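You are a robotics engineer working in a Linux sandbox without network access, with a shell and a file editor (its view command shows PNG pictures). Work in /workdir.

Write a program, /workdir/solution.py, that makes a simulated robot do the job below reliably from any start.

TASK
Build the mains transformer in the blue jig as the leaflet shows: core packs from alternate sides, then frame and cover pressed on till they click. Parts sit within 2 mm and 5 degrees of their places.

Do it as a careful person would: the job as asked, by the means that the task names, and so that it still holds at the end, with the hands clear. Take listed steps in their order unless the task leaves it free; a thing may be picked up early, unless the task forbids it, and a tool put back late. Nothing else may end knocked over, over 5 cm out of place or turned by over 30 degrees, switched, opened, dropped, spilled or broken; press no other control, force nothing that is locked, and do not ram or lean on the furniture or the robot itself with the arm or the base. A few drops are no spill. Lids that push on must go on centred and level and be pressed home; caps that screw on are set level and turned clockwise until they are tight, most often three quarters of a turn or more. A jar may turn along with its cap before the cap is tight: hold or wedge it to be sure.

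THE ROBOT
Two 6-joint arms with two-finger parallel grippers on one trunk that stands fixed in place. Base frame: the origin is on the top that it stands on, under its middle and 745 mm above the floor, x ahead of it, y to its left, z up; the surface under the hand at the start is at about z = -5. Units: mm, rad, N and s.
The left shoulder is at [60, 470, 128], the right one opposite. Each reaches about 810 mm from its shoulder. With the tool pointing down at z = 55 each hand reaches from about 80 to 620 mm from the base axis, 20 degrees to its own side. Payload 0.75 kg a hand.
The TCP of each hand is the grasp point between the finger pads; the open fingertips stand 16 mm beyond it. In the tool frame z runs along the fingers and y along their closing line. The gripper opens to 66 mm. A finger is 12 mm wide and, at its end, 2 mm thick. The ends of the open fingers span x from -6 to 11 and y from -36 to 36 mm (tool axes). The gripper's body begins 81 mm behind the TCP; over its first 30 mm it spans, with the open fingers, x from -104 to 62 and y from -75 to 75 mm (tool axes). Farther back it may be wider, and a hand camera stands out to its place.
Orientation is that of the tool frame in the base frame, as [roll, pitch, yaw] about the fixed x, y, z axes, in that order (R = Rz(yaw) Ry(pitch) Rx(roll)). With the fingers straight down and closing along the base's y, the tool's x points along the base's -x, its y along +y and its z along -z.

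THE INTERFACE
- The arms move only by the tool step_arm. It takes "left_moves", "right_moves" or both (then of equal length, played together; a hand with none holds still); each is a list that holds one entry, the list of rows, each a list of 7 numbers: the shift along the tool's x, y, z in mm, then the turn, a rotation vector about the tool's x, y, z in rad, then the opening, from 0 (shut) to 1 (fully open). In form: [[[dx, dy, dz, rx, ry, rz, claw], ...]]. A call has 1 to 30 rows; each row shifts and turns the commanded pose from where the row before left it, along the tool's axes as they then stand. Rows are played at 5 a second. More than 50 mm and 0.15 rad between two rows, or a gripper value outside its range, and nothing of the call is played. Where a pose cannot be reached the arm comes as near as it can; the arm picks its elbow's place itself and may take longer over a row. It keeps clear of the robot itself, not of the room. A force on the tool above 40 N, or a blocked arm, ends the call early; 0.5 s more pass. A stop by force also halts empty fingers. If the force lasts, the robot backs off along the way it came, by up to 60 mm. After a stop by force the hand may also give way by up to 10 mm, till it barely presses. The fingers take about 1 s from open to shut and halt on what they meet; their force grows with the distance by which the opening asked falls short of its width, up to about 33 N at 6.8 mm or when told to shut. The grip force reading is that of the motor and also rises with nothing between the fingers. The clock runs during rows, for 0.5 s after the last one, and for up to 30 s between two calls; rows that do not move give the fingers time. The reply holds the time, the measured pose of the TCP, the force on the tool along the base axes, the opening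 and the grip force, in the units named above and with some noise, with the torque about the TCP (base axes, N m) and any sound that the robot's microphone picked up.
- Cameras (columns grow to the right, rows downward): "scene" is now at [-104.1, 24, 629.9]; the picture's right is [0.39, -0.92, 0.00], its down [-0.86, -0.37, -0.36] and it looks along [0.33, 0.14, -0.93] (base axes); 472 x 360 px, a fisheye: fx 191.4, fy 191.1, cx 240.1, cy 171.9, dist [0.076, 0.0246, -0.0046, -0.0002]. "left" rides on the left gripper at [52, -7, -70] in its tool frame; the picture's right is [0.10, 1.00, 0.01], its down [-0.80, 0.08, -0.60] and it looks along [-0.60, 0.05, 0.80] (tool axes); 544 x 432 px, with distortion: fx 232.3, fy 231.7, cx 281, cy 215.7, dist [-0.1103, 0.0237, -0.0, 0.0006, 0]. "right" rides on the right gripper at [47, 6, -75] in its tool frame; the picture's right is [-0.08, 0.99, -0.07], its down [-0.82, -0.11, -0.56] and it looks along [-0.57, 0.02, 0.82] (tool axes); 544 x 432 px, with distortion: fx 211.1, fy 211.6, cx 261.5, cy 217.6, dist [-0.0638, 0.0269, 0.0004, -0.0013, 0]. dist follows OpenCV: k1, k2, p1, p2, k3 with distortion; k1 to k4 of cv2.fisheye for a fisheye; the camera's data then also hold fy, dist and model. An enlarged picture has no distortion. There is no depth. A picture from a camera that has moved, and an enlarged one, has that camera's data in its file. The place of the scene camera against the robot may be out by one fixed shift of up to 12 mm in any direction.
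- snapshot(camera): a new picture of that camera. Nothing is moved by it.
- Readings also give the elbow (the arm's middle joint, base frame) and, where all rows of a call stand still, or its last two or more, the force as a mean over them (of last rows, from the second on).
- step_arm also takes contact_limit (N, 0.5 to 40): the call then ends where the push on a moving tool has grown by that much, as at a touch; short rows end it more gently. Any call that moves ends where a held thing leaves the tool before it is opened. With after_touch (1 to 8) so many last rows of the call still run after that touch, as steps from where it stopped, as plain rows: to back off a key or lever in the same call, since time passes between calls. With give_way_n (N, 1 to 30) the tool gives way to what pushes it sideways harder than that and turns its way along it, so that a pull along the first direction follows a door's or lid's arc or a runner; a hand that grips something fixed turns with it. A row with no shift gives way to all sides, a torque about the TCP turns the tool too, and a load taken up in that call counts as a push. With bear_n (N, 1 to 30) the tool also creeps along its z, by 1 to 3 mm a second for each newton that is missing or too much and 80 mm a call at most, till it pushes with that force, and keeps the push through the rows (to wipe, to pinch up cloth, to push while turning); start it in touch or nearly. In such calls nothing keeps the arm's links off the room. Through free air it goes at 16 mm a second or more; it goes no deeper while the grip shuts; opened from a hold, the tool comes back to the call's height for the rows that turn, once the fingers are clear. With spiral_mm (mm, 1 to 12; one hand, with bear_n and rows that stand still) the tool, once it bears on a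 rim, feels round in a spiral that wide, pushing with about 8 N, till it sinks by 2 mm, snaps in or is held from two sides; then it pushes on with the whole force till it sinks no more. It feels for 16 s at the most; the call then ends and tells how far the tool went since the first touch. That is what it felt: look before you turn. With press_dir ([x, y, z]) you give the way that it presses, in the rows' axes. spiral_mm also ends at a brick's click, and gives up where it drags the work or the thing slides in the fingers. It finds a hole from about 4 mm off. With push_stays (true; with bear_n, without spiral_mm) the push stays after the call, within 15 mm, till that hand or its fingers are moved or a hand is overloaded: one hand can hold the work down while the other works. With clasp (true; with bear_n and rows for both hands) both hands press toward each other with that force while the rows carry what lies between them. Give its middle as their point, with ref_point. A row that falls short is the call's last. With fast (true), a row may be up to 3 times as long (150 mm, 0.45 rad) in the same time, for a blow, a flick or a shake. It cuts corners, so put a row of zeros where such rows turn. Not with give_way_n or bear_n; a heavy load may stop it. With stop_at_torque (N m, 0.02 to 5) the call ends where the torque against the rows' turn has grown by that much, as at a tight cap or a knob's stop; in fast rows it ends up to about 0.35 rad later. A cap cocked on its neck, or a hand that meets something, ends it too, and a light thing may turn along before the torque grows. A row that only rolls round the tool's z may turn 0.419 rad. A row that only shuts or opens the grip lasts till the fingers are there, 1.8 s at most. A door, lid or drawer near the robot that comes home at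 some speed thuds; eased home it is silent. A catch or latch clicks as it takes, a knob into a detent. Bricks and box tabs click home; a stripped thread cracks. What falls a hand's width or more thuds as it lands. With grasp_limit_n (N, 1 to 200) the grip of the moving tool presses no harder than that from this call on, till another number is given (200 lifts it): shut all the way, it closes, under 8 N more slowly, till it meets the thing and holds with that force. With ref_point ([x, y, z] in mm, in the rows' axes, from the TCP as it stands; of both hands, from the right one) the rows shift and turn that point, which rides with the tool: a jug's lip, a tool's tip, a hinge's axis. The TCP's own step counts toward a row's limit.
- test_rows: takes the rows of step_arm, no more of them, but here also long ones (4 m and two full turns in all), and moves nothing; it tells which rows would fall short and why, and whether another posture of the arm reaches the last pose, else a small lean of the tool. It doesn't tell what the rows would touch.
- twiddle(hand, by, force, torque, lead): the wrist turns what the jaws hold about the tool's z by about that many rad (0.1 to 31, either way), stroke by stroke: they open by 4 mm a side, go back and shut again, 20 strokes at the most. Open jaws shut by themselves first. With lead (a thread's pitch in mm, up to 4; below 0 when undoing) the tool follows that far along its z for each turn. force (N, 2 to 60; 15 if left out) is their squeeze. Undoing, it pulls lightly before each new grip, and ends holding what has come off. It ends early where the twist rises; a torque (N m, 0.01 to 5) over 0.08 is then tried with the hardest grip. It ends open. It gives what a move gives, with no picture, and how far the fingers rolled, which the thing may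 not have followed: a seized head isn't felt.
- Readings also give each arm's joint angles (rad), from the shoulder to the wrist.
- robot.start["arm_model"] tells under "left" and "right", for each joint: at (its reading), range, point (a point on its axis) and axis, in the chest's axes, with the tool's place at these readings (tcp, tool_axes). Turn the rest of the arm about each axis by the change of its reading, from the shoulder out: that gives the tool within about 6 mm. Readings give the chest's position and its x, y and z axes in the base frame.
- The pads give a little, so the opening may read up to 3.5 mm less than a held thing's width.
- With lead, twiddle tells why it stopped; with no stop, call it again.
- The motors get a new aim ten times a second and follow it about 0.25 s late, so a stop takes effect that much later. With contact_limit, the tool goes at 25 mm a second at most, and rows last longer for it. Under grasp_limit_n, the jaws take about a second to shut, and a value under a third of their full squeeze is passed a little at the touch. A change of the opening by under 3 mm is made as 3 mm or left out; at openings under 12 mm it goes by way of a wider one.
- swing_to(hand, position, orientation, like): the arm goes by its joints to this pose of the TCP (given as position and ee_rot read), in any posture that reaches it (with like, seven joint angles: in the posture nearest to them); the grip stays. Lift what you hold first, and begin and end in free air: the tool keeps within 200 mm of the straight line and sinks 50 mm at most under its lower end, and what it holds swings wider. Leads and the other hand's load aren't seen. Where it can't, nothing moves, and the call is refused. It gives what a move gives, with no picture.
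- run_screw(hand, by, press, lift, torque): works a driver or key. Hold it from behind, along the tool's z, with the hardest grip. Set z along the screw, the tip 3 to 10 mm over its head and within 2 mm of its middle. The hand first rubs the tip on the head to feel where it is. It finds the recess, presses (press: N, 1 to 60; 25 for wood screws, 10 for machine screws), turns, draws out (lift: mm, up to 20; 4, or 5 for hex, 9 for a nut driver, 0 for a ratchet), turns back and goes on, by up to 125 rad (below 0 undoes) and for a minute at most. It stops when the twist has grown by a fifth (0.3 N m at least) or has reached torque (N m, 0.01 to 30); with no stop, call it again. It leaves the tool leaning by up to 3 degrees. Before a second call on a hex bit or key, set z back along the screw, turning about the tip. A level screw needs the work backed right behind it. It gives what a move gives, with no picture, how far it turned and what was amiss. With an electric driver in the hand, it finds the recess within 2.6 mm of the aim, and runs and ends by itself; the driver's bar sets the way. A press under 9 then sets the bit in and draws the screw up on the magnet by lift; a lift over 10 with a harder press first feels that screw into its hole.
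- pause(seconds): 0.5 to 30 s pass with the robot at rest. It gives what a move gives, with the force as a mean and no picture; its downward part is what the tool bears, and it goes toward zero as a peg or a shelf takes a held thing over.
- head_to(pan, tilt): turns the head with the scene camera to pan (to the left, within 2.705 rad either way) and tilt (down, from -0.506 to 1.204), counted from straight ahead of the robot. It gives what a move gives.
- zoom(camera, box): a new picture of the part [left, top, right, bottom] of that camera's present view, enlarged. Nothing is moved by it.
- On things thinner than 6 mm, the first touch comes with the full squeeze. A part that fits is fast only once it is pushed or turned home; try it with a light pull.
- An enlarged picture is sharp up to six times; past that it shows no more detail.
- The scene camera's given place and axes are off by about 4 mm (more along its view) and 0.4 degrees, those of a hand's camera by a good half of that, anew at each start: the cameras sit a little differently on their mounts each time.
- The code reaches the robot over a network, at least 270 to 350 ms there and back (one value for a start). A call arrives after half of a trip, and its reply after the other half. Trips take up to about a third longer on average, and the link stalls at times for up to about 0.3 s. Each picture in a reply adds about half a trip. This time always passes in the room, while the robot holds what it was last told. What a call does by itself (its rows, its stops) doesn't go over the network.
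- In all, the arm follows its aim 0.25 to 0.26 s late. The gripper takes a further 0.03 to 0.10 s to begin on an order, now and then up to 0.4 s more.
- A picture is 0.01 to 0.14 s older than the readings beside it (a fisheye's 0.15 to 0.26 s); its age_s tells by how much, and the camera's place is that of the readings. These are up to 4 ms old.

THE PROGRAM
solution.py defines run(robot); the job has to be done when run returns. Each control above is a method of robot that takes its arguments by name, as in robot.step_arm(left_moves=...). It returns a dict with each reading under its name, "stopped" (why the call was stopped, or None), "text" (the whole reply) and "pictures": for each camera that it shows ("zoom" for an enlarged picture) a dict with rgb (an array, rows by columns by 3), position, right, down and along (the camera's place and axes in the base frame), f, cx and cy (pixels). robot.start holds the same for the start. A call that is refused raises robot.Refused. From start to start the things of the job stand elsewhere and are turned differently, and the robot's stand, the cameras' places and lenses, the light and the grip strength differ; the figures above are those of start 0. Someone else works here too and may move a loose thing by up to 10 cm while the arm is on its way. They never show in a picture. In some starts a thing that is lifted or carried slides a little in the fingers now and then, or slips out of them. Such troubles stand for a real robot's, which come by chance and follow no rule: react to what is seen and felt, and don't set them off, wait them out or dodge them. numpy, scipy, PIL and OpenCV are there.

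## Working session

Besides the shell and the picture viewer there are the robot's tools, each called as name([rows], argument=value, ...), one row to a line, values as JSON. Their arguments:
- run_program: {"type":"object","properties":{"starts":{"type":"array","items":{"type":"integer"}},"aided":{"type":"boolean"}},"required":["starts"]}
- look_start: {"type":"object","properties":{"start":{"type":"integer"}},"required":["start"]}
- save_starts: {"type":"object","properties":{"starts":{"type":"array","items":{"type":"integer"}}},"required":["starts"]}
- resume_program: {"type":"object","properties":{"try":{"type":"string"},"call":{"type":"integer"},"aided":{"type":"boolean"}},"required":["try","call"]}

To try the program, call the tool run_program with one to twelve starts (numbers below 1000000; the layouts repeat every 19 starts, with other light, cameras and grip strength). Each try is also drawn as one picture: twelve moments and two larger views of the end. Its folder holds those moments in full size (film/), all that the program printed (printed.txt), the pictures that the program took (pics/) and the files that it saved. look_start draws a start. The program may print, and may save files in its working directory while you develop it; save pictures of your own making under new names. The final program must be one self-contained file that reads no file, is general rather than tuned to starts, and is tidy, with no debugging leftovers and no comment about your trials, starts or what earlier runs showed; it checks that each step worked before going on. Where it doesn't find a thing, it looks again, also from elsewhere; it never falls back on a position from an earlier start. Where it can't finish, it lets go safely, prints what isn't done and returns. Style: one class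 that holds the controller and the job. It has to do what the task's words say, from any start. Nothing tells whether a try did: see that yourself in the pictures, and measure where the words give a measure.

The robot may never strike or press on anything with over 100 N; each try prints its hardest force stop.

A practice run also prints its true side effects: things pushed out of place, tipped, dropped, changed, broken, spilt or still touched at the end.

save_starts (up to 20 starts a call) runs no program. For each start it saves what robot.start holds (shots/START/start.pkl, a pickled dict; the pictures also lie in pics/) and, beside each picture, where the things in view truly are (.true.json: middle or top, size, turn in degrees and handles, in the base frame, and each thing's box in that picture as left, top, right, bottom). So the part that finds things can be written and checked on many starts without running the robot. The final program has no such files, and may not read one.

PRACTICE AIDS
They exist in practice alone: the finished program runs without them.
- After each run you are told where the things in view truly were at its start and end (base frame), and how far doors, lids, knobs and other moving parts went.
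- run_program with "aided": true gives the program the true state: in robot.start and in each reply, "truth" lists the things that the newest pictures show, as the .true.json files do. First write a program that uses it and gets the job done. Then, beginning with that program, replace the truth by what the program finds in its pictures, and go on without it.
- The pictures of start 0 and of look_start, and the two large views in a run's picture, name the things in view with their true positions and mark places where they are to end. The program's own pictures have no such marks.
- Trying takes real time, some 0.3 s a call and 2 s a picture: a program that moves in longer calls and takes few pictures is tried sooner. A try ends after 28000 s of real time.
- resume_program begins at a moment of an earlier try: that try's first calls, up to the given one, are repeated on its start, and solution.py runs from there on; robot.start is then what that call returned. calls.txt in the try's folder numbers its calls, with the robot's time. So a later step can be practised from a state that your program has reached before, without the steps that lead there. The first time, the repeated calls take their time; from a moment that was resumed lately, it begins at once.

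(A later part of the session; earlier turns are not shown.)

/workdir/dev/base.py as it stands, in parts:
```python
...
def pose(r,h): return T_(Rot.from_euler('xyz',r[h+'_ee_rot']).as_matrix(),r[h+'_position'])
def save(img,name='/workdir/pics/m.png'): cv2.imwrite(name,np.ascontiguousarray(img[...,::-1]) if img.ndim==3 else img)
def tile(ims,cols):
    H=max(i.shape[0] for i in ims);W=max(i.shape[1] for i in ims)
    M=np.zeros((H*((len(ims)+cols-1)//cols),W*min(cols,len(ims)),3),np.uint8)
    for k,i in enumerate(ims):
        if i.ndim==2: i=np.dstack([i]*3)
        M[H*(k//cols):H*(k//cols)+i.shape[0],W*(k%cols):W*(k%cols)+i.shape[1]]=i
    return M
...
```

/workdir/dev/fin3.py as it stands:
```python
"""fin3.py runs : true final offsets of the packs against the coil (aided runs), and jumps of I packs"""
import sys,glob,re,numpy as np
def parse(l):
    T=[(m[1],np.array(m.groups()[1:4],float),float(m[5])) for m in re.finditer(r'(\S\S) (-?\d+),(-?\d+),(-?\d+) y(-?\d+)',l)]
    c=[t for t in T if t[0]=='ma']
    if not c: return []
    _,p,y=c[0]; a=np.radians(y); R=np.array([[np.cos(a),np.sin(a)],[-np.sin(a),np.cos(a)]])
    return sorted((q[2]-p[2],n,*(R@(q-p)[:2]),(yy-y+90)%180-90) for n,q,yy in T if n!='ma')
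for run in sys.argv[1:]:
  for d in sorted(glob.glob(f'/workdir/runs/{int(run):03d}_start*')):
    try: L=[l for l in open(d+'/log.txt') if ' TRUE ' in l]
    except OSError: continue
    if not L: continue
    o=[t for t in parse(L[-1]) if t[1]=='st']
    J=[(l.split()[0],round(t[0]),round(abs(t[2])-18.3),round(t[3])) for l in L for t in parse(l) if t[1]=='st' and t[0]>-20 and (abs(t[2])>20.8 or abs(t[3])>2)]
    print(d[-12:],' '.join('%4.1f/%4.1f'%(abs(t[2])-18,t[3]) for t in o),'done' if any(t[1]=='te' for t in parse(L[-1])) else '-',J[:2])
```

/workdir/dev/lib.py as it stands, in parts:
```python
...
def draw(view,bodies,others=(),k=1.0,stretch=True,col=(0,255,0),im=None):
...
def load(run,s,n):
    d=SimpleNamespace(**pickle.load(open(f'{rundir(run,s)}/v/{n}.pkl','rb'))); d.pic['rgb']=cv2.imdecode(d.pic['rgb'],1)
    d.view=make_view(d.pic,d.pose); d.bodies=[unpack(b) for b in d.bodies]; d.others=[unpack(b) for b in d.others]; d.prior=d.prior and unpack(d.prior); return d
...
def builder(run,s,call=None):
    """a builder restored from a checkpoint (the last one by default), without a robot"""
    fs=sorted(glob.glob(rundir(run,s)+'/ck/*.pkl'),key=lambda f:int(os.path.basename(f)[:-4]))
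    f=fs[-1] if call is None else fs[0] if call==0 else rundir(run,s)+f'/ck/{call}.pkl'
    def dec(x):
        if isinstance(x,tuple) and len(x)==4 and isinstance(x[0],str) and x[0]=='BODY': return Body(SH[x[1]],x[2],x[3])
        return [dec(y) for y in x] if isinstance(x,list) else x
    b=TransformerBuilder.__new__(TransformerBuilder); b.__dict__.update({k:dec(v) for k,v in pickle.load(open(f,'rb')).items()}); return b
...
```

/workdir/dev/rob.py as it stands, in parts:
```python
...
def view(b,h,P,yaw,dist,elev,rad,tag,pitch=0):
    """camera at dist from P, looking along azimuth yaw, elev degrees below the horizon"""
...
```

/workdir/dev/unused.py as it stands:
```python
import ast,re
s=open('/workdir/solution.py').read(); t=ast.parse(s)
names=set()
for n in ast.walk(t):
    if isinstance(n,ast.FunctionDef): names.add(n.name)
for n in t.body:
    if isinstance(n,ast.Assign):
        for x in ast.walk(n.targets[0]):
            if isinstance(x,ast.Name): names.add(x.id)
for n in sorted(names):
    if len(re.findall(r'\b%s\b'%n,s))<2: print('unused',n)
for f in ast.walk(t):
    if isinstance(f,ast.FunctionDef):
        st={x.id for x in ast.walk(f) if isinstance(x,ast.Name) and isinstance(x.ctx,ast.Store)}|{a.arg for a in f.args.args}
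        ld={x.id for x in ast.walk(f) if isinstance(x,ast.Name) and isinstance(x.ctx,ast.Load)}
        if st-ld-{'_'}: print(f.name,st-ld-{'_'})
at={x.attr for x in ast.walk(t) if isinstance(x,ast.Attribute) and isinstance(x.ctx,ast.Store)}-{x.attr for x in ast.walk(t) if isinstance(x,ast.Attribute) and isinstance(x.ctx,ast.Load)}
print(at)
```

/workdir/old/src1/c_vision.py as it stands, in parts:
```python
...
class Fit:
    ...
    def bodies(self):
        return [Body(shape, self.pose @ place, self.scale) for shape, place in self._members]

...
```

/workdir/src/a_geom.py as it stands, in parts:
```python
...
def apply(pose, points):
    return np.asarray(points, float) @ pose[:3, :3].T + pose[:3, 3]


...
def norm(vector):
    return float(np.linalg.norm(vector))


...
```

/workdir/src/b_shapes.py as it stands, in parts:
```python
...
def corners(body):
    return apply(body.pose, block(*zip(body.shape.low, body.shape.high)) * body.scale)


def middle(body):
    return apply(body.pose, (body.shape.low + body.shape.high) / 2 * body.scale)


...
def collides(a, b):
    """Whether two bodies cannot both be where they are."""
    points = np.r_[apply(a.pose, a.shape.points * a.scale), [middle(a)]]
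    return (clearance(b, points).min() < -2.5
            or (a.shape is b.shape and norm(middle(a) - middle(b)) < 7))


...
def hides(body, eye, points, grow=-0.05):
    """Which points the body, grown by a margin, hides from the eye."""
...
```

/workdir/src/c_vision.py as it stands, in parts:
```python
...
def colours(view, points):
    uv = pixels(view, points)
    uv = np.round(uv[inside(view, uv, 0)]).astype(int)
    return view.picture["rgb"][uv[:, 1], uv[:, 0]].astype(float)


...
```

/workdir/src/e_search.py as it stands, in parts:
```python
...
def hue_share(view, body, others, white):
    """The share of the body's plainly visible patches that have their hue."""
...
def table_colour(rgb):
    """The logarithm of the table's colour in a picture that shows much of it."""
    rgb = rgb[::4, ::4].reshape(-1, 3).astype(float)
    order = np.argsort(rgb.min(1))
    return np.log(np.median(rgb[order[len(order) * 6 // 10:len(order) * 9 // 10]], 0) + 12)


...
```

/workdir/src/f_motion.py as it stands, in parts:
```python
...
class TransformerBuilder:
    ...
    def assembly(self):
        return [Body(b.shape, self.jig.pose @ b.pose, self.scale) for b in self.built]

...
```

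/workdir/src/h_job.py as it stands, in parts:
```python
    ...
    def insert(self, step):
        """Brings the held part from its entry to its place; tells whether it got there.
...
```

```bash
cd /workdir && cat > /tmp/t.py <<'EOF'
import sys; sys.path.insert(0,'/workdir/dev')
from lib import *
ims=[]
for s,n,c in ((193,179,665),(193,191,718),(185,222,749),(185,329,1203)):
    d=load(51,s,n); b=builder(51,s,c); x=d.bodies[0]
    print(s,n,'hue',hue_share(d.view,x,d.others,table_colour(d.pic['rgb'])),'coll',[collides(x,o) for o in b.assembly()],middle(x),x.pose[2,:3], corners(x)[:,2].min()-b.jig.pose[2,3])
    print([ (t['centre'],t['tilt'],t['yaw']) for t in d.truth if 'straight' in t['name'] and norm(np.array(t['centre'])-middle(x))<15])
    w=table_colour(d.pic['rgb']); print('white',np.exp(w)-12)
    for hue,P in x.shape.patches.items():
        P=apply(x.pose,P*x.scale); P=P[~hides(x,d.view.pose[:3,3],P,-.3)]; print(hue,np.median(colours(d.view,P),0),len(P))
    ims.append(draw(d.view,d.bodies,d.others,k=1.2,stretch=False))
save(tile(ims,2))
EOF
python /tmp/t.py
```

```text
193 179 hue 0.9444444444444444 coll [False, np.True_, False, False] [164.5    5.93  29.39] [-0.37  0.02  0.93] -1.2375208889529326
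[([167.0, 3.0, 29.0], 90, 149.0)]
white [125. 127. 121.]
grey [89.5 91.5 87. ] 18
dark [91. 93. 93.] 9
193 191 hue 0.6666666666666666 coll [False, False, False, False] [163.65   5.08  29.43] [0. 0. 1.] 0.8833337919858231
[([167.0, 3.0, 29.0], 90, 149.0)]
white [122. 124. 118.]
grey [81.5 83.  81.5] 18
dark [36. 41. 50.] 9
185 222 hue 0.8888888888888888 coll [False, False, np.True_, False, False, False] [ 55.28 -89.37  34.06] [-0.05  0.04  1.  ] -0.5280008938125889
[([52.0, -86.0, 33.0], 90, -143.0), ([46.0, -92.0, 33.0], 0, -127.0)]
white [124. 140. 153.]
grey [ 84.5  95.  108. ] 18
dark [ 88.5 101.5 118.5] 18
185 329 hue 0.8888888888888888 coll [False, False, False, False, False, False, False, False] [ 63.24 -83.53  42.56] [-0.01 -0.    1.  ] 9.369076284786448
[([56.0, -82.0, 33.0], 90, -154.0)]
white [ 96. 110. 121.]
grey [48.5 57.5 67.5] 18
dark [53. 65. 93.] 9
```

View /workdir/pics/m.png

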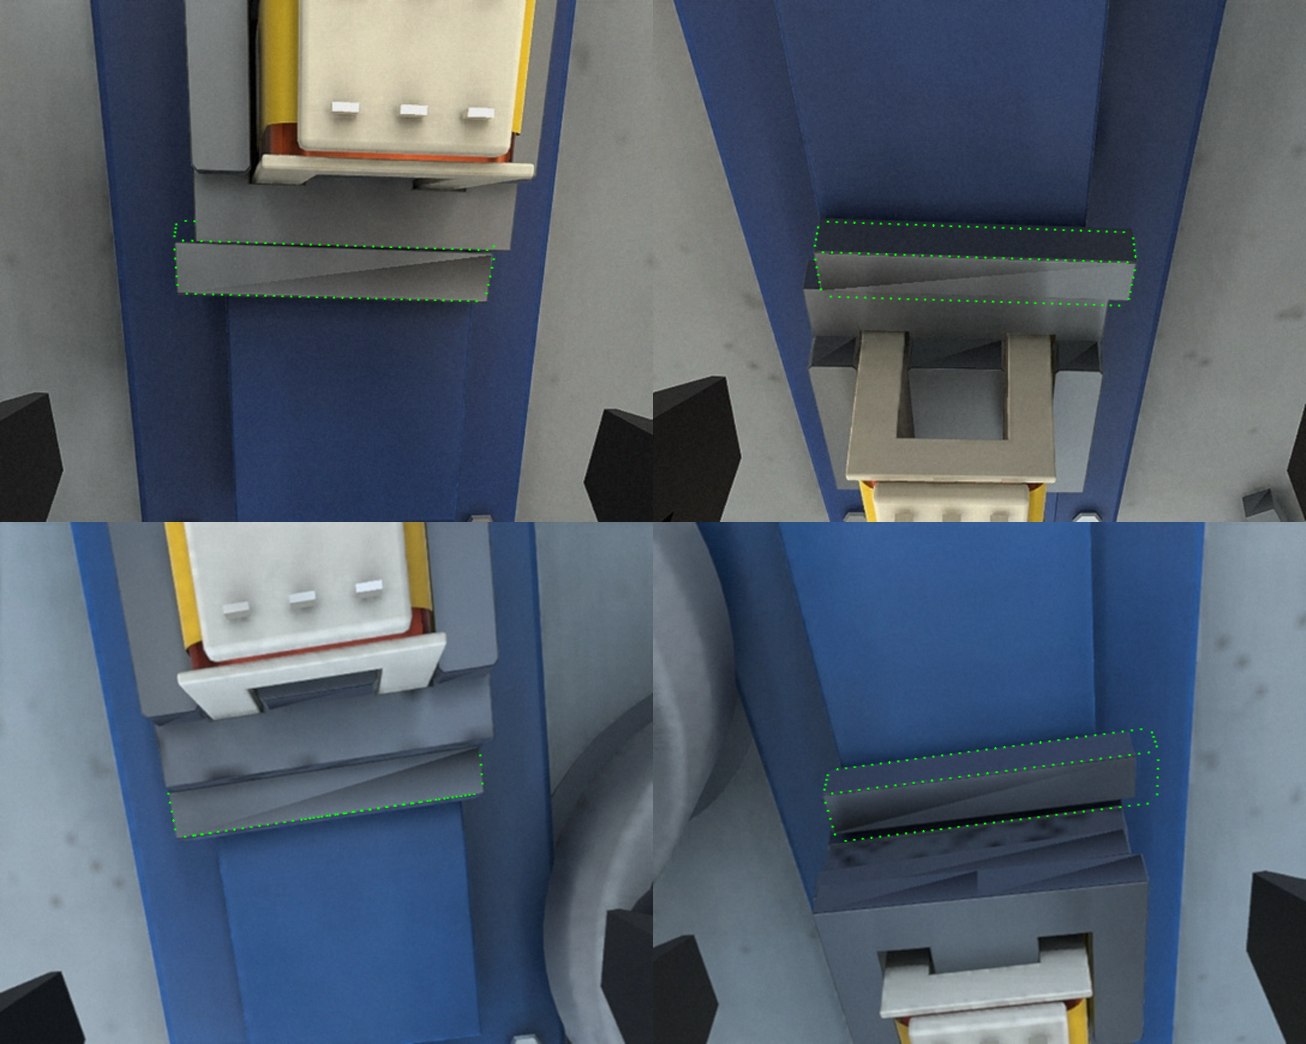

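```bash
cd /workdir && cmp solution.py old/final3.py && echo same && wc -l solution.py && ls runs 2>/dev/null | tail -3; ls
```

```text
same
2446 solution.py
052_start209
052_start210
052_start211
dev
ed.py
exp.py
lg.py
make.py
mont.py
mv.sh
old
pics
resume.txt
runs
shots
show.py
solution.py
src
start0
sumr.py
tr.py
zm.py
```

```bash
cd /workdir && python -m py_compile solution.py && echo compiled; echo "long lines: $(awk 'length>100' solution.py | wc -l)"; echo "DBG: $(grep -c -i 'dbg' solution.py)"; grep -n -E '^(import|from|class|def run)' solution.py; echo '--- file access / truth / trial words'; grep -n -i -E '\bopen\(|pickle|imwrite|imread|np\.(load|save)|truth|\.true|trial|earlier run|start [0-9]|TODO|debug' solution.py; echo '--- prints'; grep -n 'print(' solution.py; python dev/unused.py; echo '--- results'; python dev/fin3.py 052; ls runs/052_start211; for d in runs/052_start*; do [ -d $d ] && echo "== $d" && tail -n 2 $d/printed.txt; done
```

```text
compiled
long lines: 0
DBG: 0
8:import contextlib
9:import functools
10:import itertools
11:from collections import Counter, namedtuple
12:from types import SimpleNamespace
14:import cv2
15:import numpy as np
16:from scipy.spatial import ConvexHull
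17:from scipy.spatial.transform import Rotation
1000:class TransformerBuilder:
2445:def run(robot):
--- file access / truth / trial words
1056:        return self.true_links(self.joints())[6]
1217:        poses = np.array([(self.true_links(q), links(self.arm.shoulder, q)) for q in path])
1239:        ends, rooms = [self.true_links(q)[6] for q in (start, goal)], self.room([start, goal])
1248:            places = np.array([self.true_links(q)[6, :3, 3] for q in path])
--- prints
2301:            print(f"The {step.shape.name} has clicked, but was not seen in its place.")
2389:            print(f"Step {self.faulty + 1} has come undone, so step {self.checked} is taken back.")
2421:                print(f"Mishap in step {self.checked + 1}: {mishap}.")
2438:            print("The transformer is built; the frame and the cover have clicked.")
2442:            print(f"Stopped, as {reason}.  Not done: {undone or 'parking the arms'}.")
unused __init__
set()
--- results
calls.txt
film
film.png
pics
printed.txt
solution.py
== runs/052_start200
Mishap in step 9: stopped in row 6 (right hand): the held thing left the tool; the commanded pose is now the measured one.
The transformer is built; the frame and the cover have clicked.
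== runs/052_start201
The transformer is built; the frame and the cover have clicked.
== runs/052_start202
The transformer is built; the frame and the cover have clicked.
== runs/052_start203
The transformer is built; the frame and the cover have clicked.
== runs/052_start204
Mishap in step 10: stopped in row 9 (right hand): the held thing left the tool; the commanded pose is now the measured one.
The transformer is built; the frame and the cover have clicked.
== runs/052_start205
The transformer is built; the frame and the cover have clicked.
== runs/052_start206
Mishap in step 10: no hand can take the frame.
Stopped, as the job takes too long.  Not done: frame, cover.
== runs/052_start207
Mishap in step 10: stopped in row 6 (right hand): the held thing left the tool; the commanded pose is now the measured one.
The transformer is built; the frame and the cover have clicked.
== runs/052_start208
Mishap in step 11: a pose was out of reach.
The transformer is built; the frame and the cover have clicked.
== runs/052_start209
The transformer is built; the frame and the cover have clicked.
== runs/052_start210
The transformer is built; the frame and the cover have clicked.
== runs/052_start211
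The transformer is built; the frame and the cover have clicked.
```

```bash
cd /workdir && cat mont.py; ls runs/052_start211/film; ls runs | grep 052
```

```text
import sys
from PIL import Image
def mont(files,out='pics/m.png',cols=3,w=None):
    ims=[Image.open(f).convert('RGB') for f in files]
    if w: ims=[i.resize((w,int(i.height*w/i.width)),Image.LANCZOS) for i in ims]
    W=max(i.width for i in ims);H=max(i.height for i in ims)
    rows=(len(ims)+cols-1)//cols
    M=Image.new('RGB',(W*min(cols,len(ims)),H*rows))
    for k,i in enumerate(ims): M.paste(i,(W*(k%cols),H*(k//cols)))
    M.save(out)
if __name__=='__main__':
    cols=int(sys.argv[1]); w=int(sys.argv[2])
    mont(sys.argv[3:],cols=cols,w=w or None)
00_0s.png
01_48s.png
02_108s.png
03_139s.png
04_219s.png
05_344s.png
06_475s.png
07_620s.png
08_765s.png
09_950s.png
10_1171s.png
11_1398s.png
052_start200
052_start201
052_start202
052_start203
052_start204
052_start205
052_start206
052_start207
052_start208
052_start209
052_start210
052_start211
```

```bash
cd /workdir && cmp solution.py runs/052_start211/solution.py && echo "same as the file run in 052"; python -c "
from PIL import Image
print(Image.open('runs/052_start211/film.png').size)"; for d in runs/052_start*; do echo "== $d"; sed -E 's/stopped in row [0-9]+ //; s/; the commanded.*//' $d/printed.txt | uniq -c; done
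```

```text
same as the file run in 052
(1280, 1000)
== runs/052_start200
      1 Mishap in step 5: (right hand): the held thing left the tool
      1 Mishap in step 9: (right hand): the held thing left the tool
      1 The transformer is built; the frame and the cover have clicked.
== runs/052_start201
      1 The transformer is built; the frame and the cover have clicked.
== runs/052_start202
      1 The transformer is built; the frame and the cover have clicked.
== runs/052_start203
      1 The transformer is built; the frame and the cover have clicked.
== runs/052_start204
      1 Mishap in step 8: (right hand): the held thing left the tool
      1 Mishap in step 10: (right hand): the held thing left the tool
      1 The transformer is built; the frame and the cover have clicked.
== runs/052_start205
      1 The transformer is built; the frame and the cover have clicked.
== runs/052_start206
      1 Mishap in step 6: (right hand): the held thing left the tool
      1 Mishap in step 8: (right hand): the held thing left the tool
      1 Mishap in step 10: (right hand): the held thing left the tool
      1 Mishap in step 10: no hand can take the frame.
      1 Stopped, as the job takes too long.  Not done: frame, cover.
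== runs/052_start207
      2 Mishap in step 10: (right hand): the held thing left the tool
      1 The transformer is built; the frame and the cover have clicked.
== runs/052_start208
      1 Mishap in step 4: (right hand): the held thing left the tool
      6 Mishap in step 11: a pose was out of reach.
      1 Mishap in step 11: the fingers did not close on the cover.
      2 Mishap in step 11: a pose was out of reach.
      1 The transformer is built; the frame and the cover have clicked.
== runs/052_start209
      1 The transformer is built; the frame and the cover have clicked.
== runs/052_start210
      1 The transformer is built; the frame and the cover have clicked.
== runs/052_start211
      1 The transformer is built; the frame and the cover have clicked.
```

View /workdir/runs/052_start211/film.png

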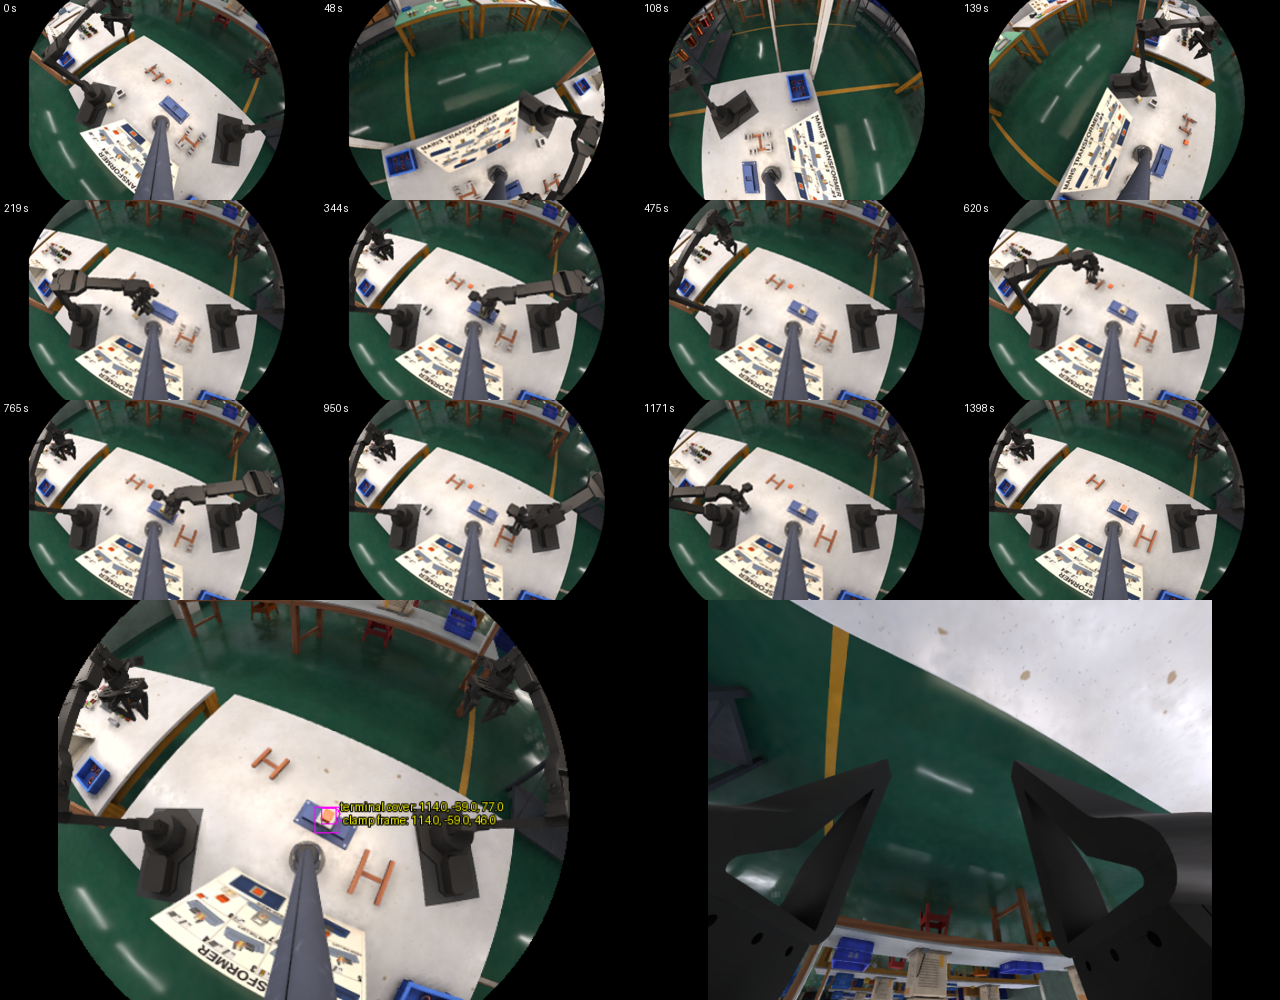

